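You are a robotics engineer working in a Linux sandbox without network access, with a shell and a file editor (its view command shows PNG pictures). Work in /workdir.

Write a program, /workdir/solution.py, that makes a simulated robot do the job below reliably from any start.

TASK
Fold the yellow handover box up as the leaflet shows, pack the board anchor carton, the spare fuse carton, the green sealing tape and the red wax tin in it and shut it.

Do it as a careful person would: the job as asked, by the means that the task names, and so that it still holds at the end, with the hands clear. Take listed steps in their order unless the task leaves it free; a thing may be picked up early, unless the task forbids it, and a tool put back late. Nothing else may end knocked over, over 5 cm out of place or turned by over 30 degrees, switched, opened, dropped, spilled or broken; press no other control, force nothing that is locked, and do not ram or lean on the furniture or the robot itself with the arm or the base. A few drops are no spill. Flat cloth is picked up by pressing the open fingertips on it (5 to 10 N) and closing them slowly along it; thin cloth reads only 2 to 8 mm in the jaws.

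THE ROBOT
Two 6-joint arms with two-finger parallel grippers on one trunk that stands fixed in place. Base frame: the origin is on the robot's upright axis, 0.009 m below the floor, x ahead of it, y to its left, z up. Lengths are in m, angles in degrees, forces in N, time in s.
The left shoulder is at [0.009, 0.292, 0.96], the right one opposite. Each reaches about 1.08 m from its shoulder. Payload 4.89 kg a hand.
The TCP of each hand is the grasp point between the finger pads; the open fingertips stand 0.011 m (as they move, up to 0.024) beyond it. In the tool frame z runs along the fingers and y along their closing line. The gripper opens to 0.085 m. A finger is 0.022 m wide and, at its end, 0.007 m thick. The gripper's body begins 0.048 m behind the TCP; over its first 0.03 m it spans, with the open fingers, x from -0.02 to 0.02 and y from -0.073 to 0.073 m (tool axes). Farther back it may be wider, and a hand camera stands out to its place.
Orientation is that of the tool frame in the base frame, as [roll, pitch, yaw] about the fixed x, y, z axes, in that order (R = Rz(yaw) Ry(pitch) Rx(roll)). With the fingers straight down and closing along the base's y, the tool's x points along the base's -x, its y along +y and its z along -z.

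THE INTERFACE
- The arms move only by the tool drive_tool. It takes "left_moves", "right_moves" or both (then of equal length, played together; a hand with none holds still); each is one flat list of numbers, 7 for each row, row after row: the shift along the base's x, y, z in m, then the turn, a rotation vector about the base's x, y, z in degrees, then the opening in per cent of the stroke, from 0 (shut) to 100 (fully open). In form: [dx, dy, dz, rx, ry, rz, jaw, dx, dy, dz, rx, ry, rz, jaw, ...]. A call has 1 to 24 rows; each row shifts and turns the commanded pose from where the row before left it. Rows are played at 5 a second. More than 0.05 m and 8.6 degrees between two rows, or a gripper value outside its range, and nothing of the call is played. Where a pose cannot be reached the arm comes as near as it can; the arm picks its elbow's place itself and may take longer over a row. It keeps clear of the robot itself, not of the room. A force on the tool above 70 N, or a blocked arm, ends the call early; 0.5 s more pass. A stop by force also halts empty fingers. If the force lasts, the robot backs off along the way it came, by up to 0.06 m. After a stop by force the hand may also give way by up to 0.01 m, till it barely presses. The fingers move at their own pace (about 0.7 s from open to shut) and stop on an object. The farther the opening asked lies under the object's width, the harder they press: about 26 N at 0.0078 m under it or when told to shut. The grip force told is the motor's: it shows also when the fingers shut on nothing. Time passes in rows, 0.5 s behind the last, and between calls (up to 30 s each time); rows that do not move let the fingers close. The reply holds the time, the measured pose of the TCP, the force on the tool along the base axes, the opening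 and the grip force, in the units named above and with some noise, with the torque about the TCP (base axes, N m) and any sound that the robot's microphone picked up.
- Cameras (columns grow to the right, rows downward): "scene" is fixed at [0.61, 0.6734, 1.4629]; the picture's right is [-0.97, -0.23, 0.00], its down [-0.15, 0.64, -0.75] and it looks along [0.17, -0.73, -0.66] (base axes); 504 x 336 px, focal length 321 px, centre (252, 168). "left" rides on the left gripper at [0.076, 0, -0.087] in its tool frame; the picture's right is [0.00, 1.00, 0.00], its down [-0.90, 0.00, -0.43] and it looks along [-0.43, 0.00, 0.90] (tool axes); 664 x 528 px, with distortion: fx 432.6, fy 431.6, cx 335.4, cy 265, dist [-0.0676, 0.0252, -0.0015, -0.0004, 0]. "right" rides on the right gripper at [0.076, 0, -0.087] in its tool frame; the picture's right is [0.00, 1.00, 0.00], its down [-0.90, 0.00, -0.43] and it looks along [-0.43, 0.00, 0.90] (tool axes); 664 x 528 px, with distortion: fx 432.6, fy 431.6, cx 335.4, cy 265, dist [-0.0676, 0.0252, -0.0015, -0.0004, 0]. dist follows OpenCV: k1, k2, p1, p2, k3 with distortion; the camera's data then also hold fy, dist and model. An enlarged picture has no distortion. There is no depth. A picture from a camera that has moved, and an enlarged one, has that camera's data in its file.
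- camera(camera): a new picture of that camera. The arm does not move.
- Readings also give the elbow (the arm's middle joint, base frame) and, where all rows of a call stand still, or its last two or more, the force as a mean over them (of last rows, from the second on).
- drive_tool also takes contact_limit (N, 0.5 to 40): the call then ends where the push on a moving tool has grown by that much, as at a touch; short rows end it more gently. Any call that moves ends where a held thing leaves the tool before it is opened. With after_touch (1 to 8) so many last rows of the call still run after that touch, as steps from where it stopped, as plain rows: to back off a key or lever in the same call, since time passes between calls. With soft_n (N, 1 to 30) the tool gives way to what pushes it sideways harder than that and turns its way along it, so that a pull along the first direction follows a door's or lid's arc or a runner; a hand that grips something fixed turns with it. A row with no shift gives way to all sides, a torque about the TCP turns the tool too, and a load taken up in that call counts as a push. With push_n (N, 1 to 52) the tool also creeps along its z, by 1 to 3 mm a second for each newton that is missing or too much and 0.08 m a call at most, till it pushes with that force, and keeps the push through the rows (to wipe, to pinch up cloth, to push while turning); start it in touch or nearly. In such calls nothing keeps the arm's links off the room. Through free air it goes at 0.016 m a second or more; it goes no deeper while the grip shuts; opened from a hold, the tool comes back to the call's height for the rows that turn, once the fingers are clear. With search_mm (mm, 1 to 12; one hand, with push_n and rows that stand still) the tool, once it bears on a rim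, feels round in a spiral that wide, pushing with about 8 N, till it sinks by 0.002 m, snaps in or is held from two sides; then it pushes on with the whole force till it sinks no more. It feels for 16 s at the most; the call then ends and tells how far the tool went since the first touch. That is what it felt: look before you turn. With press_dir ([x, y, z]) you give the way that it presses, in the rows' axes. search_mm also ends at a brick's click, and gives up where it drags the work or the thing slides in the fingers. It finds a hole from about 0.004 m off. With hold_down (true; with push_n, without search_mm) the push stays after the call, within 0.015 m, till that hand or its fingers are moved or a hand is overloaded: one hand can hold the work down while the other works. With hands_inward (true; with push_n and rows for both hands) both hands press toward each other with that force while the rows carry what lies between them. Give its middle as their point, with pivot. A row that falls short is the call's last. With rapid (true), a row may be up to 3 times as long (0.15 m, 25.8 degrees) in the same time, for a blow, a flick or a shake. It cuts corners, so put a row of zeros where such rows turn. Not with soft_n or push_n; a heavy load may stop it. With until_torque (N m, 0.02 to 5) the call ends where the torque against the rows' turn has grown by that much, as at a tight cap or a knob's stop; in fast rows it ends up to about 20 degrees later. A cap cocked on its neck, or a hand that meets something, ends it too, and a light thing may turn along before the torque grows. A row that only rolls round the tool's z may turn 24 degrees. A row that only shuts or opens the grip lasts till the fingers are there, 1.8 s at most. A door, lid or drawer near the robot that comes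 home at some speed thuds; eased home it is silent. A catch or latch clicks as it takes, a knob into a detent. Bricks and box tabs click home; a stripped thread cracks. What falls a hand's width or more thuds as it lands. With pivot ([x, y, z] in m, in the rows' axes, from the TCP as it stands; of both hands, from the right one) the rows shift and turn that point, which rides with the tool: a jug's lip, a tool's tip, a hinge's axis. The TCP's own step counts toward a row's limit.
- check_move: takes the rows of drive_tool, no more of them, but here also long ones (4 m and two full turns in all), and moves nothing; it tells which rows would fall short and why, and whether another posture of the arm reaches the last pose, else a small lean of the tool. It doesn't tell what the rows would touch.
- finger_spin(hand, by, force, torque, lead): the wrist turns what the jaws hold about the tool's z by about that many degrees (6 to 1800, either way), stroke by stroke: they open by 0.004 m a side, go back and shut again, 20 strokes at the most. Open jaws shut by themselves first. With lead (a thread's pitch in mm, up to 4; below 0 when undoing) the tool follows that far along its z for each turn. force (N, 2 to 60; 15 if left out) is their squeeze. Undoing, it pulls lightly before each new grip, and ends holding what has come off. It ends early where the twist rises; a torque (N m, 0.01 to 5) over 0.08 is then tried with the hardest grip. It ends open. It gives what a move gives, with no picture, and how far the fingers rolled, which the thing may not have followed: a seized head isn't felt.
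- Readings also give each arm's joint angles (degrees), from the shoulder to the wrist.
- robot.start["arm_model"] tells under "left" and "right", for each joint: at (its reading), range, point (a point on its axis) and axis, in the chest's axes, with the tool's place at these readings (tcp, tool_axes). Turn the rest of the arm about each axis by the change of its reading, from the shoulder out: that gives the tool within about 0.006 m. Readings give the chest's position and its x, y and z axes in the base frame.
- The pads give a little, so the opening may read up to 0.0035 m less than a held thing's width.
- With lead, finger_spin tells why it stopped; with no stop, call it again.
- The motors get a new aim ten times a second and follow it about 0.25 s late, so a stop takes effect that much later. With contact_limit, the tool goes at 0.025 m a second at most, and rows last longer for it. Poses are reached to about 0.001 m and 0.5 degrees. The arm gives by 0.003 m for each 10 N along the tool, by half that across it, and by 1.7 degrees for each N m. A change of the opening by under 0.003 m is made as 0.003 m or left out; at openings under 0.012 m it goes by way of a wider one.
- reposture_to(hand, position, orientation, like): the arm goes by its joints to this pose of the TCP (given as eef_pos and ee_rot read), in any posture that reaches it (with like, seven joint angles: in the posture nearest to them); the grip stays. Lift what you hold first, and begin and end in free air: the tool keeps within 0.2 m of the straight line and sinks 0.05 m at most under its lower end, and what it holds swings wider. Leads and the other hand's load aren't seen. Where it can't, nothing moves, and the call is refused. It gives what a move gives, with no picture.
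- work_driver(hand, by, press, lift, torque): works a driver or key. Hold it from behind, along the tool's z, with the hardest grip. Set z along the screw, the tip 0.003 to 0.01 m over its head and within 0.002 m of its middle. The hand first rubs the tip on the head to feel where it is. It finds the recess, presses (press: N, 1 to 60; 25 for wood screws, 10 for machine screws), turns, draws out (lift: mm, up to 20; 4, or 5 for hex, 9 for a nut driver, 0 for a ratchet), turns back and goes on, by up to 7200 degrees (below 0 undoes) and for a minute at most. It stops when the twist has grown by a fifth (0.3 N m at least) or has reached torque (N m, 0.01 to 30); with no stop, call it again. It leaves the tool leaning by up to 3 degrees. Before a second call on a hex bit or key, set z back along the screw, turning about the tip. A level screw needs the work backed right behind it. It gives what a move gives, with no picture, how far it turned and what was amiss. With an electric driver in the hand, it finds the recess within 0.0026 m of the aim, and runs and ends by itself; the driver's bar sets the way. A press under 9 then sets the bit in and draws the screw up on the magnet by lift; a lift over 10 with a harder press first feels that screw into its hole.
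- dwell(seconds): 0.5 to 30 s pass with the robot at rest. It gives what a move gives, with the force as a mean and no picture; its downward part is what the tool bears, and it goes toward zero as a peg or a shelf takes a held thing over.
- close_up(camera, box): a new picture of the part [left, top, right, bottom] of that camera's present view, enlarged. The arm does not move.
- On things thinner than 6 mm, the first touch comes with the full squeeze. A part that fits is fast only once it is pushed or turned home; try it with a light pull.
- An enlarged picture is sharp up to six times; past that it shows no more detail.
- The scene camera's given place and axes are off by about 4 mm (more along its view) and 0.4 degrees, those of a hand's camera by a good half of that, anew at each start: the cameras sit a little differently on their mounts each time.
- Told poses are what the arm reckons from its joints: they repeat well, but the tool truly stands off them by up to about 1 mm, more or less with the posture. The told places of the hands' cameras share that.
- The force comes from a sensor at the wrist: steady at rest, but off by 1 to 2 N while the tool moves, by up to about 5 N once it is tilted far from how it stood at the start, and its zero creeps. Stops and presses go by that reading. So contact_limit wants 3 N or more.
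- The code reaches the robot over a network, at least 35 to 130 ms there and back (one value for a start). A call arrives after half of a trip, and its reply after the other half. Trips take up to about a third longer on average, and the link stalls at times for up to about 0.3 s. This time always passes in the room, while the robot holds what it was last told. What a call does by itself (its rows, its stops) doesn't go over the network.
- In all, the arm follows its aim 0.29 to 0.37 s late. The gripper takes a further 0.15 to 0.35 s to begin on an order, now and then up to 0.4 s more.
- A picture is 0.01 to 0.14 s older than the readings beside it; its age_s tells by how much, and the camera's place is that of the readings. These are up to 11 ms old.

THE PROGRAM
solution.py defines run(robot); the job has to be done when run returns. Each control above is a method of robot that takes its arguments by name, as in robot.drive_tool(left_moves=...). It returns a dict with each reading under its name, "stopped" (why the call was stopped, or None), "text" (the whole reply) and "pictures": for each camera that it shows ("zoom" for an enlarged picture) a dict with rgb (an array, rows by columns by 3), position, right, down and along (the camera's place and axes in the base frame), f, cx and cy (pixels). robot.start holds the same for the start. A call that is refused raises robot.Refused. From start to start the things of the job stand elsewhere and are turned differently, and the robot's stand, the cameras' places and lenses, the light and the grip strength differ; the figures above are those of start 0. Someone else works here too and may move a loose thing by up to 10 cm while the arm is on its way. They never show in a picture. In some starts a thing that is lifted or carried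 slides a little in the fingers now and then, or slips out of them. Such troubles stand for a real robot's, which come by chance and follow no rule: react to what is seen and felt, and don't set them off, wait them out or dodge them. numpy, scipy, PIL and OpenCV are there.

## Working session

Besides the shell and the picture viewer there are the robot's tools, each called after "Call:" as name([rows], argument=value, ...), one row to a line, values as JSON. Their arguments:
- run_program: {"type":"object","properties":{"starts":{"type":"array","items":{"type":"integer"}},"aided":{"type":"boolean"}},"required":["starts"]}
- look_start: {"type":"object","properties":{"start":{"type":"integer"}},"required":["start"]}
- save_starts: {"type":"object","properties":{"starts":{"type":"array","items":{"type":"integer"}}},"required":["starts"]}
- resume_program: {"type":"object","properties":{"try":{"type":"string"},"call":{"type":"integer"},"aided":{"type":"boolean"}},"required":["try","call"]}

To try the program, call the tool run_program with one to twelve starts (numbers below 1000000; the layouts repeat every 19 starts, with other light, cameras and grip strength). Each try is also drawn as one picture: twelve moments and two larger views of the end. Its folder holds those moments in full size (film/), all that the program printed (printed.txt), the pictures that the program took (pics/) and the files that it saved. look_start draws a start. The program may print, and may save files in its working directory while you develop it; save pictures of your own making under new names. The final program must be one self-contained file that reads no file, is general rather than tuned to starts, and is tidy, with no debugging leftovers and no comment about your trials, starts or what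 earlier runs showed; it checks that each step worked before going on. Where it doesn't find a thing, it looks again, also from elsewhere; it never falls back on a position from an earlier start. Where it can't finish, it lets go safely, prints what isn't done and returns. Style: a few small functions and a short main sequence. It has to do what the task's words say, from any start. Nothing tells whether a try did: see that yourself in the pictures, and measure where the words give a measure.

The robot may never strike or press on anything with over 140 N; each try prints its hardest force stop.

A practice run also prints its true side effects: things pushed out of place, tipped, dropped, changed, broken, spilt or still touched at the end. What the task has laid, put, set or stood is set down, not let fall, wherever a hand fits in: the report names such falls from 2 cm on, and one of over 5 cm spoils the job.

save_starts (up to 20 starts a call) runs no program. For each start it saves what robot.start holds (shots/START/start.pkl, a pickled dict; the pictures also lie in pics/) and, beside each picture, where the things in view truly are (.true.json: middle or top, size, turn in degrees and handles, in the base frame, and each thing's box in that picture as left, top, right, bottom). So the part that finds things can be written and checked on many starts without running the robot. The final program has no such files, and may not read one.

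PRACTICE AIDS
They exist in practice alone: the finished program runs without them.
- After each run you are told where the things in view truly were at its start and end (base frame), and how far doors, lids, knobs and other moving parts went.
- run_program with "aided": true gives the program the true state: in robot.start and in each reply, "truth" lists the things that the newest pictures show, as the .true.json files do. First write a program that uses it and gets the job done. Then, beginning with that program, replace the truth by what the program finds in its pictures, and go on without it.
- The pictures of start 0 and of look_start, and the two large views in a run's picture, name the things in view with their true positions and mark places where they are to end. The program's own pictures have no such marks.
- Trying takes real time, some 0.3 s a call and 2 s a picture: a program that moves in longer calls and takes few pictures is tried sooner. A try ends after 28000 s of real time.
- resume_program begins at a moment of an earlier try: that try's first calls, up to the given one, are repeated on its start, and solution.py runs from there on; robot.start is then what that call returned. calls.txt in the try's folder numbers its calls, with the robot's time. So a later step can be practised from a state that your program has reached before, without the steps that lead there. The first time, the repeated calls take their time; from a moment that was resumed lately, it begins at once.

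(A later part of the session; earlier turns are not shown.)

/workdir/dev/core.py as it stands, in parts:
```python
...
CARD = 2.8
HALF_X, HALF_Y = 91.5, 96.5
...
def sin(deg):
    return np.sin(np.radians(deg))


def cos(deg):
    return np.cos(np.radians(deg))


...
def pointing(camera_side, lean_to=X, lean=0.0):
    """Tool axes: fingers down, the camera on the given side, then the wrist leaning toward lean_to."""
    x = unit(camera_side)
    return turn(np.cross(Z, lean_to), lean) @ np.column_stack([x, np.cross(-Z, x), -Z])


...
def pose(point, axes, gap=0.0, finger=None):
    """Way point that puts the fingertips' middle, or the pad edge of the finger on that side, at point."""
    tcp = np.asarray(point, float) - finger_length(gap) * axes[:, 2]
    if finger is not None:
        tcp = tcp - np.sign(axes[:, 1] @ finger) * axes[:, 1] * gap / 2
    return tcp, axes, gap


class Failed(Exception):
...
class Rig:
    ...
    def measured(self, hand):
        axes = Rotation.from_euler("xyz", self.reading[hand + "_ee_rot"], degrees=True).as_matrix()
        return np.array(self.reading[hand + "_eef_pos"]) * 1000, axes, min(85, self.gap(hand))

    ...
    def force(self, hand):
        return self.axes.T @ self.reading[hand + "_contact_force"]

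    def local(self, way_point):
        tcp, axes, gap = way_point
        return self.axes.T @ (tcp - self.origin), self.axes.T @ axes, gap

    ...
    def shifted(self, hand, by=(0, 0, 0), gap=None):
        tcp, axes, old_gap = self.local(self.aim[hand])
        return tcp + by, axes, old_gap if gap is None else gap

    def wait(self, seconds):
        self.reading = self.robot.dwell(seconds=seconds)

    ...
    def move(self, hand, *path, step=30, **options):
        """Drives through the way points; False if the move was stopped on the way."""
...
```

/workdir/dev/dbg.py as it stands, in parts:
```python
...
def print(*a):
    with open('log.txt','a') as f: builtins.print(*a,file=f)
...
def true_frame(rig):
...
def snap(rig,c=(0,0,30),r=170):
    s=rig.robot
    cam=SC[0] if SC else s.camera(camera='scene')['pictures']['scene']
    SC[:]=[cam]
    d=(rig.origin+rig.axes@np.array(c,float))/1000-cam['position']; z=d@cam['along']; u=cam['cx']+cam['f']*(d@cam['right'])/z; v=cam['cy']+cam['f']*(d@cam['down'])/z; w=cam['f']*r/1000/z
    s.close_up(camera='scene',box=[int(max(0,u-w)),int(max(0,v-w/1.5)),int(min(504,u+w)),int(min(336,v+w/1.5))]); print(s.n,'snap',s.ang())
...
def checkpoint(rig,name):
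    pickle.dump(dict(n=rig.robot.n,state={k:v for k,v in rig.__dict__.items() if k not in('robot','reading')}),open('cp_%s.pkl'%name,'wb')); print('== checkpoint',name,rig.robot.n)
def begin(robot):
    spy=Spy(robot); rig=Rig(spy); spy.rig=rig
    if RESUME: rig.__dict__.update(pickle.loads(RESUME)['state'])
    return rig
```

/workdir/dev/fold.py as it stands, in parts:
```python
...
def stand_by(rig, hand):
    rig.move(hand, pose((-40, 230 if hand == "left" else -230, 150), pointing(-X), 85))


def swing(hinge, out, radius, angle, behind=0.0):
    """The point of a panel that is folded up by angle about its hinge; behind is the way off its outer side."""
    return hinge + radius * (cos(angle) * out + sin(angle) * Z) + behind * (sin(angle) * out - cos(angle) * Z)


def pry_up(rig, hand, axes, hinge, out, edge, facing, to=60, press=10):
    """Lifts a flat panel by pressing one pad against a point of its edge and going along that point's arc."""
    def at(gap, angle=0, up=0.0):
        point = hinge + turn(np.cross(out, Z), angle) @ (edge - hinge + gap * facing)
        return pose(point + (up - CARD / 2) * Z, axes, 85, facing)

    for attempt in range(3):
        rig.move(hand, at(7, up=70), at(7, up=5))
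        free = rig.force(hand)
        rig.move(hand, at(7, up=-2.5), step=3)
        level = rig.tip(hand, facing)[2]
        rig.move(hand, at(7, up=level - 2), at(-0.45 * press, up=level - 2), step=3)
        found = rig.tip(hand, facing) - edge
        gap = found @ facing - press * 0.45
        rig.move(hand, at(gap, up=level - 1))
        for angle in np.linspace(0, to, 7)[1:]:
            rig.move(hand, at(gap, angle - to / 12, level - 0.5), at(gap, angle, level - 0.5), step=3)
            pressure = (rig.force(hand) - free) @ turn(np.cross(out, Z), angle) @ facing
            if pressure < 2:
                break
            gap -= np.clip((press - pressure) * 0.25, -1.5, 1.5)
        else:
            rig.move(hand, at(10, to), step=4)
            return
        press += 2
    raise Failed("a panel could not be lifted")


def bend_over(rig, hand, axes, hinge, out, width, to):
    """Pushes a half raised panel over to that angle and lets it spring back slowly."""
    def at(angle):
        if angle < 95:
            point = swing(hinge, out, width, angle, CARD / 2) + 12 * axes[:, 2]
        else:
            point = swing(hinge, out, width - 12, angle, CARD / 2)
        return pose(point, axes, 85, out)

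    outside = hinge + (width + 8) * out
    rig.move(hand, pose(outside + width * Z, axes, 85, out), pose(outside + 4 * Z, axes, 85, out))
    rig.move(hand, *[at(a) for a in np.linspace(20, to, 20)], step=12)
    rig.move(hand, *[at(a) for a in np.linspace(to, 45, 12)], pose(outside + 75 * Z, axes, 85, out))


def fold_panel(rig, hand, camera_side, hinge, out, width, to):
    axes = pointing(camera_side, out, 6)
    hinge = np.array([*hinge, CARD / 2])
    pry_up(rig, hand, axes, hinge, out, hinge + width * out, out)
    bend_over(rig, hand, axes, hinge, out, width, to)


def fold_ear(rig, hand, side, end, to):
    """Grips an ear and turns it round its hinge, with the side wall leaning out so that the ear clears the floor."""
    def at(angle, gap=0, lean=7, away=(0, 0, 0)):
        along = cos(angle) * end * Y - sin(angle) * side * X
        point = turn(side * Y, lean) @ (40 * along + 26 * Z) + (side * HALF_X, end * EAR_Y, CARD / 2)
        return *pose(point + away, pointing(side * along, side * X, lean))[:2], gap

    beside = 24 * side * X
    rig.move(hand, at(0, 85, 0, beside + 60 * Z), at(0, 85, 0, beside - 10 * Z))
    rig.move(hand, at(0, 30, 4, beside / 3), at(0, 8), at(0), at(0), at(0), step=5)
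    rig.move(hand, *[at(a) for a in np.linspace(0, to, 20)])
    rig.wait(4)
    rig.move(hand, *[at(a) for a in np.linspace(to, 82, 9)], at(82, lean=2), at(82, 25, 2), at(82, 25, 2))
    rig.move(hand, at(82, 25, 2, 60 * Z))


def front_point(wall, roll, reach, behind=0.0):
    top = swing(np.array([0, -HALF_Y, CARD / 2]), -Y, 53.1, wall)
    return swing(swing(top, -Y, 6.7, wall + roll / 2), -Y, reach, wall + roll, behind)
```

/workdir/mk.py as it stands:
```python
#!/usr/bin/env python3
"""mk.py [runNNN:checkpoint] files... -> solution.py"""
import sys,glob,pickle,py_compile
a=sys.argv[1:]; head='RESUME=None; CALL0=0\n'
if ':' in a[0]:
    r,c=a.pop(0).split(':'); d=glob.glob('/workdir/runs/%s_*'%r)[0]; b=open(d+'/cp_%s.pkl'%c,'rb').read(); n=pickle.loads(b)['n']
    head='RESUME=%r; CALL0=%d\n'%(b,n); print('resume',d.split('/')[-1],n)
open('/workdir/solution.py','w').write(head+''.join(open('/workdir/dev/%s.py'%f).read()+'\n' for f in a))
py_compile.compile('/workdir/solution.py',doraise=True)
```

View /workdir/tmp/m.png

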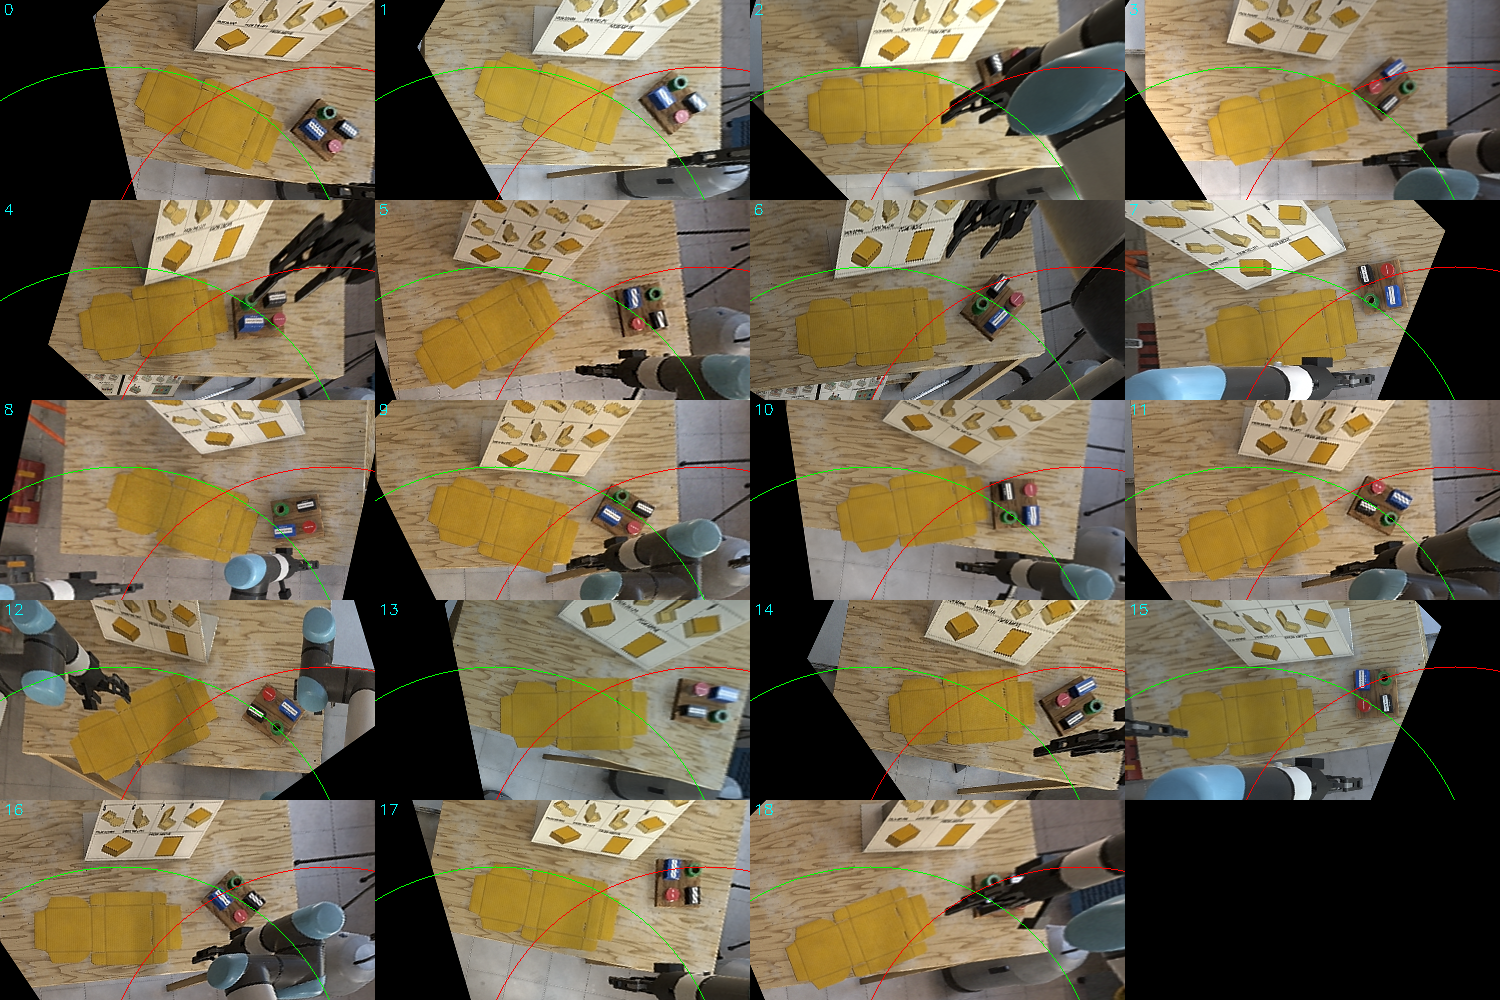

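```bash
cd /workdir && python3 - <<'E'
s=open('/workdir/dev/fold.py').read()
a=s.index("def pry_up"); b=s.index("def bend_over")
s=s[:a]+'''def pry_up(rig, hand, axes, hinge, out, width, to, press=10, give=0.0):
    """Lifts a flat panel by pressing one pad against its edge and going along that edge's arc."""
    def at(radius, angle=0, up=0.0):
        return pose(swing(hinge, out, radius - give * min(angle / 25, 1), angle) + (up - CARD / 2) * Z, axes, 85, out)

    for attempt in range(3):
        rig.move(hand, at(width + 7, up=70), at(width + 7, up=5))
        free = rig.force(hand)
        rig.move(hand, at(width + 7, up=-2.5), step=3)
        level = rig.tip(hand, out)[2]
        rig.move(hand, at(width + 7, up=level - 2), at(width - 0.45 * press, up=level - 2), step=3)
        radius = (rig.tip(hand, out) - hinge) @ out - 0.45 * press
        rig.move(hand, at(radius, up=level - 1))
        for angle in (4, *np.linspace(10, to, 6)):
            rig.move(hand, at(radius, angle - 3, level - 0.5), at(radius, angle, level - 0.5), step=3)
            pressure = (rig.force(hand) - free) @ (cos(angle) * out + sin(angle) * Z)
            if pressure < 2:
                break
            radius -= np.clip((press - pressure) * 0.25, -1.5, 1.5)
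        else:
            rig.wait(2)
            rig.move(hand, at(width + 12, to), step=4)
            return
        press += 2
    raise Failed("a panel could not be lifted")


'''+s[b:]
s=s.replace("pry_up(rig, hand, axes, hinge, out, hinge + width * out, out)","pry_up(rig, hand, axes, hinge, out, width, 55)")
s=s.replace("    rig.move(hand, *[at(a) for a in np.linspace(to, 45, 12)]","    rig.wait(4)\n    rig.move(hand, *[at(a) for a in np.linspace(to, 45, 12)]")
s=s[:s.index("def front_point")]
open('/workdir/dev/fold.py','w').write(s)
E
cat > dev/front.py <<'E'
FRONT_HINGE = np.array([0, -HALF_Y, CARD / 2])


def inner_wall(wall, top, inner, reach, behind=0.0):
    """A point of the inner wall, for the angles of the front wall's three creases."""
    fold = swing(swing(FRONT_HINGE, -Y, 53.1, wall), -Y, 6.7, wall + top)
    return swing(fold, -Y, reach, wall + top + inner, behind)


def crease_front(rig):
    def scoop(angle, radius=110, depth=22):
        return pose(swing(FRONT_HINGE, -Y, radius, angle) + depth * leaning[:, 2], leaning, 55, -Y)

    def grip(wall, top, inner, gap=0):
        return pose(inner_wall(wall, top, inner, 28), pointing(-X, Y, wall + top + inner - 90), gap)

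    leaning = pointing(-X, -Y, 25)
    pry_up(rig, "right", pointing(-X, -Y, 6), FRONT_HINGE, -Y, 109.5, 45, press=8, give=2.5)
    rig.move("right", scoop(45, 125, 0), scoop(25, 125, 10), scoop(13, 120))
    snap(rig,(0,-150,30),110)
    rig.move("right", *[scoop(a) for a in np.linspace(13, 57, 8)], step=10)
    rig.move("right", grip(51, 7, 7, 20), *[grip(51, 7, 7)] * 5, step=5)
    rig.move("right", grip(25, 10, 35), grip(4, 11, 85), step=8)
    rig.wait(3)
    rig.move("right", grip(35, 5, 60), grip(70, 0, 30), step=8)
    rig.wait(3)
    rig.move("right", grip(37, 0, 48), *[grip(37, 0, 48, 30)] * 3)
    rig.move("right", rig.shifted("right", 40 * Z))


def straddle(inside, outside):
    span = inside - outside
    return pose(outside, pointing(-X, -Y, np.degrees(np.arctan2(span[2], span[1]))), np.linalg.norm(span), -Y)


def roll_front(rig):
    def outside(z):
        return np.array([0, -HALF_Y - CARD / 2, z])

    span = inner_wall(90, 4, 66, 38, 3) - outside(41)
    tips = [inner_wall(wall, 2, inner, 38, 3) for wall, inner in ((37, 48), (52, 56), (70, 62), (90, 68))]
    tips = [tips[0] + (0, -35, 60), tips[0] + (0, -25, 0), *tips]
    rig.move("right", *[straddle(tip, tip - span) for tip in tips[:2]])
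    snap(rig,(0,-110,30),110)
    for tip in tips[2:]: rig.move("right", straddle(tip, tip - span), step=6)
    checkpoint(rig,'over')
    for top, inner, z in ((10, 80, 41), (15, 95, 38), (25, 105, 33), (40, 110, 26), (55, 110, 20), (70, 110, 18)):
        if rig.force("right")[2] > 35:
            raise Failed("the inner wall jams")
        rig.move("right", *[straddle(inner_wall(90, top, inner, 38, 1.4), outside(z))] * 2, step=4)
    rig.move("right", *[rig.shifted("right", gap=0)] * 4)
E
cat > dev/x7.py <<'E'
def run(robot):
    rig=begin(robot); h='right'; snap(rig); true_frame(rig)
    crease_front(rig); checkpoint(rig,'creased')
    try: roll_front(rig)
    except Failed as e: print(e); snap(rig,(0,-90,30),110); return
    checkpoint(rig,'pinched')
    for k in range(2): rig.move(h,rig.shifted(h,-4*Z),step=2)
    p=rig.shifted(h,gap=25); rig.move(h,p,p,p); rig.move(h,rig.shifted(h,100*Z)); stand_by(rig,h); snap(rig,(0,-90,30),110)
    checkpoint(rig,'front')
E
./mk.py 026:ears core fold front dbg x7
```

```text
resume 026_start7 122
```

Call:
resume_program(try="026_start7", call=122, aided=true)

```text
start 7: the program crashed; ended at 330 s after 53 calls; force stops 0; side effects: spares is still touched; spares inner is still touched; picture: runs/027_start7/film.png
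truly, at the start (base frame, m): yellow handover box middle [0.736, 0.188, 0.739], turned 10.0 degrees; board anchor carton middle [0.86, -0.182, 0.76], turned -172.0 degrees; yellow handover box inside top [0.735, 0.189, 0.741], turned 10.0 degrees; spare fuse carton middle [0.942, -0.078, 0.76], turned -166.0 degrees; green sealing tape middle [0.844, -0.097, 0.759], turned -169.0 degrees; red wax tin middle [0.958, -0.163, 0.76], turned -169.0 degrees; yellow handover box lid middle [0.695, 0.426, 0.739], turned to 0.0 degrees (shut 90.0, open 0.0); yellow handover box back wall middle [0.715, 0.309, 0.739], turned to -0.0 degrees (shut 90.0, open 0.0); yellow handover box left lid wing middle [0.588, 0.411, 0.739], turned to 0.0 degrees (shut 90.0, open 0.0); yellow handover box left back ear middle [0.599, 0.289, 0.739], turned to 0.0 degrees (shut 90.0, open 0.0); yellow handover box right lid wing middle [0.801, 0.447, 0.739], turned to 0.0 degrees (shut 90.0, open 0.0); yellow handover box lid flap middle [0.676, 0.537, 0.739], turned to 0.0 degrees (shut 90.0, open 0.0); yellow handover box right back ear middle [0.831, 0.328, 0.739], turned to 0.0 degrees (shut 90.0, open 0.0); yellow handover box left front ear middle [0.64, 0.047, 0.739], turned to -0.0 degrees (shut 90.0, open 0.0); yellow handover box left side middle [0.619, 0.168, 0.739], turned to 0.0 degrees (shut 90.0, open 0.0); yellow handover box inner wall middle [0.766, 0.008, 0.739], turned to -0.0 degrees (shut 90.0, open 0.0)
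truly, at the end (base frame, m): yellow handover box middle [0.736, 0.188, 0.739], turned 10.0 degrees; board anchor carton middle [0.86, -0.182, 0.76], turned -172.0 degrees; yellow handover box inside top [0.736, 0.19, 0.741], turned 10.0 degrees; spare fuse carton middle [0.942, -0.078, 0.76], turned -166.0 degrees; green sealing tape middle [0.844, -0.097, 0.759], turned -169.0 degrees; red wax tin middle [0.958, -0.163, 0.76], turned -169.0 degrees; yellow handover box wall top middle [0.753, 0.095, 0.795], turned to 49.7 degrees (shut 90.0, open 0.0); yellow handover box inner wall middle [0.751, 0.106, 0.772], turned to 111.5 degrees (shut 90.0, open 0.0); yellow handover box front wall middle [0.753, 0.093, 0.766], turned to 89.2 degrees (shut 90.0, open 0.0); yellow handover box left front ear middle [0.69, 0.085, 0.767], turned to 89.5 degrees (shut 90.0, open 0.0); yellow handover box right front ear middle [0.815, 0.107, 0.767], turned to 89.5 degrees (shut 90.0, open 0.0); yellow handover box left side middle [0.645, 0.172, 0.766], turned to 87.8 degrees (shut 90.0, open 0.0); yellow handover box right side middle [0.827, 0.205, 0.766], turned to 87.8 degrees (shut 90.0, open 0.0); yellow handover box left back ear middle [0.656, 0.273, 0.767], turned to 82.1 degrees (shut 90.0, open 0.0); yellow handover box right back ear middle [0.781, 0.296, 0.767], turned to 80.7 degrees (shut 90.0, open 0.0); yellow handover box back wall middle [0.714, 0.31, 0.739], turned to 0.0 degrees (shut 90.0, open 0.0)
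truly, parts that move: yellow handover box lid turns from 90 (shut) to 0 (open) degrees: 0 at the start, 0 to 0 on the way, 0 at the end; yellow handover box back wall turns from 90 (shut) to 0 (open) degrees: -0 at the start, -0.1 to 0.1 on the way, 0 at the end; yellow handover box left lid wing turns from 90 (shut) to 0 (open) degrees: 0 at the start, 0 to 0 on the way, 0 at the end; yellow handover box left back ear turns from 90 (shut) to 0 (open) degrees: 0 at the start, -43.3 to 146.3 on the way, 82.1 at the end; yellow handover box right lid wing turns from 90 (shut) to 0 (open) degrees: 0 at the start, 0 to 0 on the way, 0 at the end; yellow handover box lid flap turns from 90 (shut) to 0 (open) degrees: 0 at the start, 0 to 0 on the way, -0 at the end; yellow handover box right back ear turns from 90 (shut) to 0 (open) degrees: 0 at the start, -42.1 to 139.7 on the way, 80.7 at the end; yellow handover box left front ear turns from 90 (shut) to 0 (open) degrees: -0 at the start, -43.3 to 140.6 on the way, 89.5 at the end
Traceback (most recent call last):
  File "solution.py", line 330, in run
    p=rig.shifted(h,gap=25); rig.move(h,p,p,p); rig.move(h,rig.shifted(h,100*Z)); stand_by(rig,h); snap(rig,(0,-90,30),110)
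                             ~~~~~~~~^^^^^^^^^
  File "solution.py", line 111, in move
    raise Failed(f"the {hand} hand could not follow its path")
<run_path>.Failed: the right hand could not follow its path
```

```bash
cd /workdir && ./lg
```

```text
125 snap | 1,-0,1 y0.0 t0 lbe=82 lfe=81 ls=87 rbe=81 rfe=81 rs=88
126 R -0.3,-170.2,9.3 g85.2 F -0.6,-0.1,0.8 | 0,-0,1 y0.0 t0  
127 R 0.5,-170.8,4.2 g85.2 F 0.7,-0.8,3.2 | 0,-0,1 y0.0 t0  
128 R 0.2,-165.2,3.6 g85.6 F -0.9,-14.3,2.3 | 0,-0,1 y0.0 t0  
129 R 0.3,-165.2,3.7 g85.6 F -1.5,-11.3,1.7 | 0,-0,1 y0.0 t0  
130 R 0.3,-164.7,11.0 g85.6 F -1.5,-10.9,-0.2 | 0,-0,1 y0.0 t0 fw=1 iw=3 wt=3 
131 R 0.3,-162.8,22.9 g85.6 F -1.0,-9.0,1.4 | 0,-0,1 y0.0 t0 fw=4 iw=6 wt=6 
132 R 0.1,-158.5,36.0 g85.6 F -0.7,-8.0,1.4 | 0,-0,1 y0.0 t0 fw=7 iw=10 wt=11 
133 R 0.2,-153.2,47.6 g85.6 F -0.7,-6.7,1.4 | 0,-0,1 y0.0 t0 fw=12 iw=12 wt=13 
134 R 0.2,-146.9,58.9 g85.6 F -0.8,-5.8,1.6 | 0,-0,1 y0.0 t0 fw=17 iw=13 wt=14 
135 R -0.1,-138.5,69.4 g85.2 F 0.1,-4.8,1.9 | 0,-0,1 y0.0 t0 fw=21 iw=14 wt=19 
136 R -0.4,-128.0,78.0 g85.2 F -0.2,-0.1,-0.4 | 0,-0,1 y0.0 t0 fw=4 iw=-1 wt=3 
137 R -0.3,-169.9,9.9 g85.2 F 0.3,0.5,0.7 | 0,-0,1 y0.0 t0  
138 R 0.0,-170.5,4.1 g85.6 F -2.0,0.6,3.1 | 0,-0,1 y0.0 t0  
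139 R 0.2,-164.2,3.7 g85.6 F -3.6,-12.8,2.5 | 0,-0,1 y0.0 t0  
140 R 0.2,-164.2,3.8 g85.6 F -1.9,-11.3,1.4 | 0,-0,1 y0.0 t0  
141 R 0.3,-163.5,11.3 g85.6 F -2.0,-11.2,1.1 | 0,-0,1 y0.0 t0 fw=5 iw=1 wt=6 
142 R 0.2,-160.3,23.1 g85.6 F -0.7,-9.0,1.2 | 0,-0,1 y0.0 t0 fw=8 iw=4 wt=10 
143 R 0.1,-155.7,35.3 g85.6 F -0.8,-7.6,2.2 | 0,-0,1 y0.0 t0 fw=11 iw=8 wt=13 
144 R 0.1,-150.2,46.2 g85.6 F -1.5,-6.9,1.6 | 0,-0,1 y0.0 t0 fw=15 iw=10 wt=15 
145 R 0.2,-143.4,56.8 g85.6 F -0.8,-5.7,1.4 | 0,-0,1 y0.0 t0 fw=20 iw=11 wt=17 
146 R 0.2,-134.6,66.4 g85.6 F 0.1,-4.7,1.8 | 0,-0,1 y0.0 t0 fw=25 iw=13 wt=20 
147 R 0.0,-125.6,75.0 g85.2 F -1.5,-3.9,2.5 | 0,-0,1 y0.0 t0 fw=31 wt=22 
148 wait | 0,-0,1 y0.0 t0 
149 R 0.5,-137.8,88.2 g85.2 F -0.4,0.1,0.3 | 0,-0,1 y0.0 t0 fw=11 iw=0 rs=87 wt=8 
150 R 0.1,-178.5,19.9 g55.2 F -0.6,-0.4,1.4 | 0,-0,1 y0.0 t0  
151 snap | 0,-0,1 y0.0 t0 
152 R 0.2,-122.0,85.1 g55.6 F -0.0,-2.3,0.4 | 0,-0,1 y0.0 t0 fw=48 iw=6 lfe=83 ls=85 rfe=83 rs=85 wt=16 
153 R 0.7,-146.5,73.9 g2.8 F -1.7,-3.3,1.8 | 0,-0,1 y0.0 t0 fw=50 iw=3 ls=84 rs=84 wt=12 
154 R 0.4,-151.1,36.6 g2.8 F -2.2,-2.7,2.8 | 0,-0,1 y0.0 t0 fw=4 iw=68 lfe=81 rfe=81 wt=28 
155 wait | 0,-0,1 y0.0 t0 iw=70 wt=26
156 R 0.6,-113.8,84.8 g2.8 F 2.9,-4.5,0.2 | 0,-0,1 y0.0 t0 fw=67 iw=24 lfe=86 rfe=86 wt=9 
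157 wait | 0,-0,1 y0.0 t0 fw=68
158 R 0.0,-146.4,65.2 g30.0 F -0.3,0.5,0.2 | 0,-0,1 y0.0 t0 fw=35 iw=38 lfe=81 rfe=81 wt=12 
159 R -0.5,-146.7,105.9 g30.0 F -0.0,0.3,-1.2 | 0,-0,1 y0.0 t0  
== checkpoint creased 159
160 R 0.2,-192.2,57.9 g51.6 F -1.9,-0.4,2.8 | 0,-0,1 y0.0 t0  
161 snap | 0,-0,1 y0.0 t0 
162 R 0.3,-167.7,57.7 g51.6 F -1.7,-1.0,3.3 | 0,-0,1 y0.0 t0 fw=37 iw=41 wt=13 
163 R 0.2,-142.1,67.9 g51.6 F -1.2,-2.0,2.3 | 0,-0,1 y0.0 t0 fw=53 lfe=83 rfe=83 rs=84 wt=13 
164 R -0.4,-111.3,69.3 g51.6 F -1.5,-2.4,2.9 | 0,-0,1 y0.0 t0 fw=67 iw=49 lfe=86 rfe=86 wt=17 
165 R -0.2,-80.7,60.4 g52.0 F -2.0,-2.9,5.1 | 0,-0,1 y0.0 t0 fw=88 iw=50 lfe=89 rfe=89 
== checkpoint over 165
166 R -0.4,-78.2,53.2 g46.4 F -0.5,-0.4,4.2 | 0,-0,1 y0.0 t0 fw=90 iw=63 lfe=91 rfe=91 wt=22 
167 R 0.1,-78.5,45.3 g40.8 F -0.7,0.3,4.6 | 0,-0,1 y0.0 t0 iw=78 lfe=92 rfe=92 wt=28 
168 R 0.1,-81.6,37.4 g33.6 F 0.2,-0.7,4.9 | 0,-0,1 y0.0 t0 iw=99 
169 R 0.1,-85.1,34.7 g28.4 F -3.6,-1.1,13.8 | 0,-0,1 y0.0 t0 fw=89 iw=111 lfe=90 rfe=90 wt=26 
170 R 0.4,-87.8,31.9 g22.0 F -2.5,0.6,17.9 | 0,-0,1 y0.0 t0 iw=117 ls=86 rs=86 wt=32 
171 R 0.4,-93.0,26.0 g11.2 F -1.4,2.2,13.9 | 0,-0,1 y0.0 t0 fw=90 iw=123 ls=87 rs=87 wt=52 
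172 R 0.6,-93.2,25.4 g10.4 F -3.0,2.0,11.9 | 0,-0,1 y0.0 t0 iw=121 wt=56 
== checkpoint pinched 172
173 R 0.6,-93.2,25.4 g10.4 F -3.1,0.7,19.6 | 0,-0,1 y0.0 t0  
174 R 0.7,-93.2,25.3 g10.4 F -5.7,-0.0,24.0 | 0,-0,1 y0.0 t0 wt=57 
175 R 0.2,-93.4,26.0 g25.2 F -0.5,2.6,0.8 | 0,-0,1 y0.0 t0 fw=89 iw=112 wt=50 right hand out of reach, approached as far as the arm can: row 1 (row 1: the arm can't take that pose from this posture; short by 0.0 m and 3.0 degrees)
```

```bash
cd /workdir && cat > dev/x8.py <<'E'
def run(robot):
    rig=begin(robot); h='right'
    print(rig.reading['right_joint angles'], rig.reading['right_ee_rot'], rig.reading['right_wrist_torque'])
    try:
        p=rig.shifted(h,gap=14); rig.move(h,p,p,p)
    except Failed as e: print(e)
    print(rig.reading['right_joint angles'], rig.reading['right_ee_rot'], rig.reading['right_wrist_torque'])
    rig.move('left',rig.local(rig.measured('left'))); rig.move('left',rig.shifted('left',70*Z))
    A=pointing(-X,Y,40); A=pointing(Y,Y,35)
    rig.move('left',pose((60,0,90),A),pose((62,-92,75),A)); snap(rig,(0,-90,30),110)
    for z in (62,59,56,53,50,46,42,38):
        rig.move('left',pose((62,-92,z),A),step=2)
    rig.move('left',pose((62,-92,75),A),pose((60,0,90),A)); stand_by(rig,'left')
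    p=rig.shifted(h,gap=0); rig.move(h,p,p,p,p)
    try: p=rig.shifted(h,gap=30); rig.move(h,p,p,p)
    except Failed as e: print(e)
    rig.move(h,rig.shifted(h,100*Z)); stand_by(rig,h); snap(rig,(0,-90,30),110)
    checkpoint(rig,'front')
E
sed -i 's/A=pointing(-X,Y,40); A=pointing(Y,Y,35)/A=pointing(-X,Y,45)/' dev/x8.py
./mk.py 027:pinched core fold front dbg x8
```

```text
resume 027_start7 172
```

Call:
resume_program(try="027_start7", call=172, aided=true)

```text
start 7: the program ran to its end; ended at 356 s after 22 calls; force stops 0; side effects: none; picture: runs/028_start7/film.png
truly, at the start (base frame, m): yellow handover box middle [0.736, 0.188, 0.739], turned 10.0 degrees; board anchor carton middle [0.86, -0.182, 0.76], turned -172.0 degrees; yellow handover box inside top [0.735, 0.189, 0.741], turned 10.0 degrees; spare fuse carton middle [0.942, -0.078, 0.76], turned -166.0 degrees; green sealing tape middle [0.844, -0.097, 0.759], turned -169.0 degrees; red wax tin middle [0.958, -0.163, 0.76], turned -169.0 degrees; yellow handover box lid middle [0.695, 0.426, 0.739], turned to 0.0 degrees (shut 90.0, open 0.0); yellow handover box back wall middle [0.715, 0.309, 0.739], turned to -0.0 degrees (shut 90.0, open 0.0); yellow handover box left lid wing middle [0.588, 0.411, 0.739], turned to 0.0 degrees (shut 90.0, open 0.0); yellow handover box left back ear middle [0.599, 0.289, 0.739], turned to 0.0 degrees (shut 90.0, open 0.0); yellow handover box right lid wing middle [0.801, 0.447, 0.739], turned to 0.0 degrees (shut 90.0, open 0.0); yellow handover box lid flap middle [0.676, 0.537, 0.739], turned to 0.0 degrees (shut 90.0, open 0.0); yellow handover box right back ear middle [0.831, 0.328, 0.739], turned to 0.0 degrees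 (shut 90.0, open 0.0); yellow handover box left front ear middle [0.64, 0.047, 0.739], turned to -0.0 degrees (shut 90.0, open 0.0); yellow handover box left side middle [0.619, 0.168, 0.739], turned to 0.0 degrees (shut 90.0, open 0.0); yellow handover box inner wall middle [0.766, 0.008, 0.739], turned to -0.0 degrees (shut 90.0, open 0.0)
truly, at the end (base frame, m): yellow handover box middle [0.734, 0.15, 0.739], turned 10.0 degrees; board anchor carton middle [0.86, -0.182, 0.76], turned -172.0 degrees; yellow handover box inside top [0.734, 0.152, 0.741], turned 10.0 degrees; spare fuse carton middle [0.942, -0.078, 0.76], turned -166.0 degrees; green sealing tape middle [0.844, -0.097, 0.759], turned -169.0 degrees; red wax tin middle [0.958, -0.163, 0.76], turned -169.0 degrees; yellow handover box wall top middle [0.756, 0.022, 0.785], turned to 30.7 degrees (shut 90.0, open 0.0); yellow handover box inner wall middle [0.752, 0.045, 0.799], turned to 71.7 degrees (shut 90.0, open 0.0); yellow handover box front wall middle [0.753, 0.038, 0.76], turned to 51.7 degrees (shut 90.0, open 0.0); yellow handover box left front ear middle [0.688, 0.045, 0.767], turned to 85.7 degrees (shut 90.0, open 0.0); yellow handover box right front ear middle [0.813, 0.066, 0.767], turned to 85.7 degrees (shut 90.0, open 0.0); spares board middle [0.901, -0.13, 0.744], turned -169.0 degrees; yellow handover box left side middle [0.643, 0.135, 0.766], turned to 87.9 degrees (shut 90.0, open 0.0); yellow handover box right side middle [0.826, 0.165, 0.766], turned to 87.9 degrees (shut 90.0, open 0.0); box leaflet middle [1.059, 0.247, 0.871], turned -68.0 degrees
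truly, parts that move: yellow handover box lid turns from 90 (shut) to 0 (open) degrees: 0 at the start, -1 to 2.3 on the way, 0 at the end; yellow handover box back wall turns from 90 (shut) to 0 (open) degrees: -0 at the start, -0 to -0 on the way, -0 at the end; yellow handover box left lid wing turns from 90 (shut) to 0 (open) degrees: 0 at the start, 0 to 0 on the way, 0 at the end; yellow handover box left back ear turns from 90 (shut) to 0 (open) degrees: 0 at the start, 0 to 0 on the way, 0 at the end; yellow handover box right lid wing turns from 90 (shut) to 0 (open) degrees: 0 at the start, 0 to 0 on the way, 0 at the end; yellow handover box lid flap turns from 90 (shut) to 0 (open) degrees: 0 at the start, 0 to 0.2 on the way, 0.2 at the end; yellow handover box right back ear turns from 90 (shut) to 0 (open) degrees: 0 at the start, 0 to 0 on the way, 0 at the end; yellow handover box left front ear turns from 90 (shut) to 0 (open) degrees: -0 at the start, -0 to 92 on the way, 85.7 at the end
```

```bash
cd /workdir && ./lg
```

```text
[26.7, 62.3, 0.0, 47.2, 110.7, 86.6, 16.6] [176.5, 0.2, -169.9] [-0.93, -0.7, 0.02]
174 R 0.3,-92.8,25.7 g14.4 F 1.0,3.2,1.4 | 0,-0,1 y0.0 t0 fw=90 iw=119 lfe=90 ls=88 rfe=90 rs=88 wt=52 right hand out of reach, approached as far as the arm can: row 1 (row 1: the arm can't take that pose from this posture; short by 0.0 m and 4.0 degrees)
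the right hand could not follow its path
[27.3, 62.9, 0.0, 45.7, 109.3, 88.5, 17.2] [178.4, 0.2, -169.9] [0.01, 0.05, 0.0]
175 L 0.2,0.5,5.2 g0.0 F 0.9,-0.3,2.7 | 0,-1,1 y0.0 t0 iw=118 wt=51 
176 L -0.5,1.0,73.9 g0.0 F 1.7,0.6,-0.3 | 1,-2,1 y0.0 t0  
177 L 61.9,-92.4,74.0 g0.0 F 0.9,1.4,-0.3 | 1,-2,1 y0.0 t0  
179 snap | 1,-2,1 y0.0 t0 
180 L 61.9,-92.3,60.4 g0.0 F 1.8,1.3,-0.1 | 1,-2,1 y0.0 t0  
181 L 61.9,-92.1,57.6 g0.0 F 1.4,0.6,0.0 | 1,-2,1 y0.0 t0  
182 L 62.2,-91.5,56.1 g0.0 F 1.3,2.7,3.7 | 1,-2,1 y0.0 t0  
183 L 62.4,-90.9,54.4 g0.0 F 1.7,3.9,6.4 | 1,-2,2 y0.0 t1  
184 L 61.6,-90.5,49.8 g0.0 F 1.8,3.8,3.9 | 1,-2,4 y0.0 t2 l=-1 
185 L 62.1,-90.4,46.7 g0.0 F 0.3,5.0,4.4 | 2,-2,4 y0.0 t2  
186 L 62.4,-90.0,42.7 g0.0 F 1.1,5.6,4.6 | 2,-2,4 y-1.0 t1  
187 L 62.1,-90.2,38.3 g0.0 F 1.4,5.2,3.4 | 4,-3,3 y-2.0 t1 iw=119 
188 L 59.8,0.7,88.9 g0.0 F 1.6,0.3,-0.4 | 6,-2,1 y-3.0 t0 l=0 wt=50 
189 L -40.4,230.3,149.3 g84.8 F 0.5,-0.3,0.2 | 5,-2,1 y-2.0 t0  
190 R 0.3,-93.6,25.2 g9.2 F 0.5,0.4,-0.3 | -0,1,5 y0.0 t2 iw=122 l=-1 wt=58 
191 R 0.4,-93.4,26.5 g30.0 F -0.1,1.3,2.7 | -0,-4,1 y0.0 t0 fw=88 iw=105 l=-0 wt=45 
192 R -0.1,-93.9,126.0 g30.4 F -0.4,0.4,-1.0 | 0,-18,73 y0.0 t14 fw=85 iw=95 l=2 wt=40 
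193 R -39.9,-231.4,149.3 g85.2 F -0.1,0.7,-0.5 | -8,-37,1 y0.0 t0 fw=52 iw=72 lfe=86 l=0 rfe=86 wt=31 
194 snap | -8,-37,1 y0.0 t0 
== checkpoint front 194
```

```bash
cd /workdir && cat > dev/x8.py <<'E'
def run(robot):
    rig=begin(robot); h='right'
    try:
        p=rig.shifted(h,gap=14); rig.move(h,p,p,p)
    except Failed as e: print(e)
    rig.move('left',rig.local(rig.measured('left'))); rig.move('left',rig.shifted('left',70*Z))
    A=pointing(-X,Y,60)
    rig.move('left',pose((60,0,90),A),pose((62,-101,75),A)); snap(rig,(0,-90,30),110)
    for z in (60,56,52,48,44,40):
        rig.move('left',pose((62,-101,z),A),step=2)
    p=rig.shifted(h,gap=0); rig.move(h,p,p,p,p)
    rig.move('left',pose((62,-101,36),A),step=2)
    checkpoint(rig,'pressed')
    rig.move('left',pose((62,-101,75),A),pose((60,0,90),A)); stand_by(rig,'left')
    try: p=rig.shifted(h,gap=40); rig.move(h,p,p,p)
    except Failed as e: print(e)
    rig.move(h,rig.shifted(h,100*Z)); stand_by(rig,h); snap(rig,(0,-90,30),110)
    checkpoint(rig,'front')
E
./mk.py 027:pinched core fold front dbg x8
```

```text
resume 027_start7 172
```

Call:
resume_program(try="027_start7", call=172, aided=true)

```text
start 7: the program ran to its end; ended at 356 s after 21 calls; force stops 0; side effects: none; picture: runs/029_start7/film.png
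truly, at the start (base frame, m): yellow handover box middle [0.736, 0.188, 0.739], turned 10.0 degrees; board anchor carton middle [0.86, -0.182, 0.76], turned -172.0 degrees; yellow handover box inside top [0.735, 0.189, 0.741], turned 10.0 degrees; spare fuse carton middle [0.942, -0.078, 0.76], turned -166.0 degrees; green sealing tape middle [0.844, -0.097, 0.759], turned -169.0 degrees; red wax tin middle [0.958, -0.163, 0.76], turned -169.0 degrees; yellow handover box lid middle [0.695, 0.426, 0.739], turned to 0.0 degrees (shut 90.0, open 0.0); yellow handover box back wall middle [0.715, 0.309, 0.739], turned to -0.0 degrees (shut 90.0, open 0.0); yellow handover box left lid wing middle [0.588, 0.411, 0.739], turned to 0.0 degrees (shut 90.0, open 0.0); yellow handover box left back ear middle [0.599, 0.289, 0.739], turned to 0.0 degrees (shut 90.0, open 0.0); yellow handover box right lid wing middle [0.801, 0.447, 0.739], turned to 0.0 degrees (shut 90.0, open 0.0); yellow handover box lid flap middle [0.676, 0.537, 0.739], turned to 0.0 degrees (shut 90.0, open 0.0); yellow handover box right back ear middle [0.831, 0.328, 0.739], turned to 0.0 degrees (shut 90.0, open 0.0); yellow handover box left front ear middle [0.64, 0.047, 0.739], turned to -0.0 degrees (shut 90.0, open 0.0); yellow handover box left side middle [0.619, 0.168, 0.739], turned to 0.0 degrees (shut 90.0, open 0.0); yellow handover box inner wall middle [0.766, 0.008, 0.739], turned to -0.0 degrees (shut 90.0, open 0.0)
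truly, at the end (base frame, m): yellow handover box middle [0.736, 0.19, 0.739], turned 10.0 degrees; board anchor carton middle [0.86, -0.182, 0.76], turned -172.0 degrees; yellow handover box inside top [0.736, 0.191, 0.741], turned 10.0 degrees; spare fuse carton middle [0.942, -0.078, 0.76], turned -166.0 degrees; green sealing tape middle [0.844, -0.097, 0.759], turned -169.0 degrees; red wax tin middle [0.958, -0.163, 0.76], turned -169.0 degrees; yellow handover box wall top middle [0.759, 0.063, 0.785], turned to 41.2 degrees (shut 90.0, open 0.0); yellow handover box inner wall middle [0.755, 0.087, 0.795], turned to 70.7 degrees (shut 90.0, open 0.0); yellow handover box front wall middle [0.756, 0.078, 0.76], turned to 51.8 degrees (shut 90.0, open 0.0); yellow handover box left front ear middle [0.691, 0.085, 0.767], turned to 86.1 degrees (shut 90.0, open 0.0); spares board middle [0.901, -0.13, 0.744], turned -169.0 degrees; yellow handover box left side middle [0.645, 0.173, 0.766], turned to 88.4 degrees (shut 90.0, open 0.0); yellow handover box right side middle [0.827, 0.206, 0.766], turned to 88.4 degrees (shut 90.0, open 0.0); box leaflet middle [1.059, 0.247, 0.871], turned -68.0 degrees
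truly, parts that move: yellow handover box lid turns from 90 (shut) to 0 (open) degrees: 0 at the start, -0.7 to 0.1 on the way, 0 at the end; yellow handover box back wall turns from 90 (shut) to 0 (open) degrees: -0 at the start, -0 to -0 on the way, -0 at the end; yellow handover box left lid wing turns from 90 (shut) to 0 (open) degrees: 0 at the start, 0 to 0 on the way, 0 at the end; yellow handover box left back ear turns from 90 (shut) to 0 (open) degrees: 0 at the start, 0 to 0 on the way, 0 at the end; yellow handover box right lid wing turns from 90 (shut) to 0 (open) degrees: 0 at the start, 0 to 0 on the way, 0 at the end; yellow handover box lid flap turns from 90 (shut) to 0 (open) degrees: 0 at the start, 0 to 0 on the way, 0 at the end; yellow handover box right back ear turns from 90 (shut) to 0 (open) degrees: 0 at the start, 0 to 0 on the way, 0 at the end; yellow handover box left front ear turns from 90 (shut) to 0 (open) degrees: -0 at the start, -0 to 89.9 on the way, 86.1 at the end
```

```bash
cd /workdir && ./lg
```

```text
174 R 0.0,-92.2,25.6 g14.4 F 1.4,3.1,0.9 | 0,-0,1 y0.0 t0 fw=90 iw=119 lfe=90 ls=88 rs=88 wt=51 
175 L 0.2,0.6,5.3 g0.0 F 0.8,-0.3,3.0 | 0,-1,1 y0.0 t0 wt=50 
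176 L -0.5,0.9,73.5 g0.0 F 1.2,0.7,-0.9 | 1,-2,1 y0.0 t0  
177 L 61.8,-101.5,74.2 g0.0 F 1.3,0.9,-0.3 | 1,-2,1 y0.0 t0  
179 snap | 1,-2,1 y0.0 t0 
180 L 61.9,-101.5,61.9 g0.0 F 1.5,0.3,6.2 | 1,-2,1 y0.0 t0  
181 L 61.9,-101.3,61.6 g0.0 F -0.5,1.9,14.0 | 1,-2,1 y0.0 t0 iw=116 wt=52 
182 L 61.8,-100.9,60.5 g0.0 F -2.5,1.8,20.5 | 1,-2,1 y0.0 t0 iw=112 wt=57 
183 L 61.7,-100.7,59.8 g0.0 F -3.6,2.3,25.7 | 1,-2,1 y0.0 t0 fw=89 iw=102 wt=67 
184 L 61.8,-100.1,58.4 g0.0 F -3.5,3.4,32.6 | 1,-2,1 y0.0 t0 iw=94 wt=76 
185 L 61.8,-100.0,58.2 g0.0 F -4.5,3.1,39.6 | 1,-2,1 y0.0 t0  
186 R 0.9,-94.5,25.1 g13.6 F 1.2,-2.8,-0.3 | 1,-2,1 y0.0 t0 iw=98 wt=74 
187 L 61.9,-99.9,58.4 g0.0 F -10.0,4.8,48.6 | 1,-2,1 y0.0 t0  
== checkpoint pressed 187
188 L 59.4,0.5,89.3 g0.0 F 2.6,0.4,-0.1 | 2,2,4 y0.0 t1 fw=90 iw=110 wt=70 
189 L -40.0,230.3,149.3 g84.8 F 0.3,-0.4,0.7 | 2,2,4 y0.0 t1  
190 R 0.7,-94.2,26.9 g40.8 F 0.5,1.0,0.9 | 1,-4,1 y0.0 t0 fw=87 iw=90 wt=54 
191 R -0.0,-93.7,126.6 g40.4 F -0.5,0.4,-0.6 | 1,2,1 y0.0 t0 fw=52 iw=71 lfe=86 wt=41 
192 R -40.4,-230.7,156.4 g84.8 F 0.0,0.7,-0.5 | 1,2,1 y0.0 t0  
193 snap | 1,2,1 y0.0 t0 
== checkpoint front 193
```

```bash
cd /workdir && cat > dev/x8.py <<'E'
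def run(robot):
    rig=begin(robot); h='right'
    rig.move('left',rig.local(rig.measured('left'))); rig.move('left',rig.shifted('left',70*Z))
    A=pointing(-X,Y,60)
    rig.move('left',pose((55,0,90),A),pose((55,-101,75),A)); snap(rig,(0,-90,30),110)
    for z in (60,56,52,48,44,40,36,32):
        rig.move('left',pose((55,-101,z),A),step=2)
    checkpoint(rig,'pressed')
    rig.move('left',pose((55,-101,75),A),pose((55,0,90),A)); stand_by(rig,'left')
    try: p=rig.shifted(h,gap=40); rig.move(h,p,p,p)
    except Failed as e: print(e)
    rig.move(h,rig.shifted(h,100*Z)); stand_by(rig,h); snap(rig,(0,-90,30),110)
    checkpoint(rig,'front')
E
./mk.py 027:pinched core fold front dbg x8
```

```text
resume 027_start7 172
```

Call:
resume_program(try="027_start7", call=172, aided=true)

```text
start 7: the program ran to its end; ended at 354 s after 20 calls; force stops 0; side effects: none; picture: runs/030_start7/film.png
truly, at the start (base frame, m): yellow handover box middle [0.736, 0.188, 0.739], turned 10.0 degrees; board anchor carton middle [0.86, -0.182, 0.76], turned -172.0 degrees; yellow handover box inside top [0.735, 0.189, 0.741], turned 10.0 degrees; spare fuse carton middle [0.942, -0.078, 0.76], turned -166.0 degrees; green sealing tape middle [0.844, -0.097, 0.759], turned -169.0 degrees; red wax tin middle [0.958, -0.163, 0.76], turned -169.0 degrees; yellow handover box lid middle [0.695, 0.426, 0.739], turned to 0.0 degrees (shut 90.0, open 0.0); yellow handover box back wall middle [0.715, 0.309, 0.739], turned to -0.0 degrees (shut 90.0, open 0.0); yellow handover box left lid wing middle [0.588, 0.411, 0.739], turned to 0.0 degrees (shut 90.0, open 0.0); yellow handover box left back ear middle [0.599, 0.289, 0.739], turned to 0.0 degrees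 (shut 90.0, open 0.0); yellow handover box right lid wing middle [0.801, 0.447, 0.739], turned to 0.0 degrees (shut 90.0, open 0.0); yellow handover box lid flap middle [0.676, 0.537, 0.739], turned to 0.0 degrees (shut 90.0, open 0.0); yellow handover box right back ear middle [0.831, 0.328, 0.739], turned to 0.0 degrees (shut 90.0, open 0.0); yellow handover box left front ear middle [0.64, 0.047, 0.739], turned to -0.0 degrees (shut 90.0, open 0.0); yellow handover box left side middle [0.619, 0.168, 0.739], turned to 0.0 degrees (shut 90.0, open 0.0); yellow handover box inner wall middle [0.766, 0.008, 0.739], turned to -0.0 degrees (shut 90.0, open 0.0)
truly, at the end (base frame, m): yellow handover box middle [0.736, 0.192, 0.739], turned 10.0 degrees; board anchor carton middle [0.86, -0.182, 0.76], turned -172.0 degrees; yellow handover box inside top [0.736, 0.194, 0.741], turned 10.0 degrees; spare fuse carton middle [0.942, -0.078, 0.76], turned -166.0 degrees; green sealing tape middle [0.844, -0.097, 0.759], turned -169.0 degrees; red wax tin middle [0.958, -0.163, 0.76], turned -169.0 degrees; yellow handover box wall top middle [0.758, 0.065, 0.785], turned to 40.3 degrees (shut 90.0, open 0.0); yellow handover box inner wall middle [0.754, 0.09, 0.796], turned to 70.7 degrees (shut 90.0, open 0.0); yellow handover box front wall middle [0.755, 0.081, 0.76], turned to 51.9 degrees (shut 90.0, open 0.0); yellow handover box left front ear middle [0.69, 0.088, 0.767], turned to 86.1 degrees (shut 90.0, open 0.0); spares board middle [0.901, -0.13, 0.744], turned -169.0 degrees; yellow handover box left side middle [0.645, 0.177, 0.766], turned to 88.4 degrees (shut 90.0, open 0.0); yellow handover box right side middle [0.827, 0.208, 0.766], turned to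 88.4 degrees (shut 90.0, open 0.0); box leaflet middle [1.059, 0.247, 0.871], turned -68.0 degrees
truly, parts that move: yellow handover box lid turns from 90 (shut) to 0 (open) degrees: 0 at the start, -1.4 to 0 on the way, 0 at the end; yellow handover box back wall turns from 90 (shut) to 0 (open) degrees: -0 at the start, -0 to -0 on the way, -0 at the end; yellow handover box left lid wing turns from 90 (shut) to 0 (open) degrees: 0 at the start, 0 to 0 on the way, 0 at the end; yellow handover box left back ear turns from 90 (shut) to 0 (open) degrees: 0 at the start, 0 to 0 on the way, 0 at the end; yellow handover box right lid wing turns from 90 (shut) to 0 (open) degrees: 0 at the start, 0 to 0 on the way, 0 at the end; yellow handover box lid flap turns from 90 (shut) to 0 (open) degrees: 0 at the start, 0 to 0 on the way, 0 at the end; yellow handover box right back ear turns from 90 (shut) to 0 (open) degrees: 0 at the start, 0 to 0 on the way, 0 at the end; yellow handover box left front ear turns from 90 (shut) to 0 (open) degrees: -0 at the start, -0 to 90 on the way, 86.1 at the end
```

```bash
cd /workdir && ./lg
```

```text
174 L 0.4,0.8,7.2 g0.0 F 1.3,0.5,7.2 | 0,-0,3 y0.0 t1 fw=90 iw=121 lfe=90 ls=88 rs=88 wt=58 
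175 L -1.2,1.1,73.9 g0.0 F 1.3,0.6,-0.7 | 2,1,8 y0.0 t4 iw=120 l=-1 wt=60 
176 L 54.7,-100.4,73.2 g0.0 F 1.8,1.4,-1.0 | 2,1,9 y0.0 t4  
178 snap | 2,1,9 y0.0 t4 
179 L 54.8,-100.6,61.6 g0.0 F 0.1,-0.7,6.7 | 2,1,8 y0.0 t4  
180 L 54.9,-100.8,61.2 g0.0 F -0.4,1.0,13.2 | 2,1,9 y0.0 t4 iw=119 wt=60 
181 L 55.2,-100.5,60.5 g0.0 F -2.6,1.1,22.0 | 2,1,9 y0.0 t5  
182 L 55.3,-100.5,60.2 g0.0 F -3.7,0.9,28.6 | 2,1,9 y0.0 t4 iw=118 wt=61 
183 L 55.4,-100.3,60.1 g0.0 F -5.4,0.9,36.8 | 2,1,9 y0.0 t5 iw=117 wt=62 
184 L 55.3,-100.5,59.6 g0.0 F -6.4,0.7,43.3 | 2,1,9 y0.0 t5 iw=115 wt=65 
185 L 55.7,-100.3,59.1 g0.0 F -7.7,0.5,50.0 | 3,1,9 y0.0 t4 iw=112 wt=68 
186 L 55.7,-100.3,58.6 g0.0 F -9.7,0.5,59.0 | 3,1,9 y0.0 t4 iw=109 ls=88 rs=88 wt=71 
== checkpoint pressed 186
187 L 55.0,-0.2,88.9 g0.0 F 1.9,1.2,-0.5 | 2,2,9 y0.0 t4  
188 L -40.1,230.1,149.4 g84.8 F 0.3,-0.6,0.7 | 2,2,9 y0.0 t4  
189 R 0.9,-93.5,25.6 g40.0 F 0.3,0.5,1.1 | 2,-4,1 y0.0 t0 fw=87 iw=91 lfe=89 l=-0 wt=53 
190 R -0.5,-94.3,120.1 g40.0 F -0.2,0.8,-0.1 | 1,4,1 y0.0 t0 fw=52 iw=71 lfe=86 wt=40 
191 R -40.3,-230.3,149.5 g84.8 F -0.4,0.6,-0.2 | 1,4,1 y0.0 t0  
192 snap | 1,4,1 y0.0 t0 
== checkpoint front 192
```

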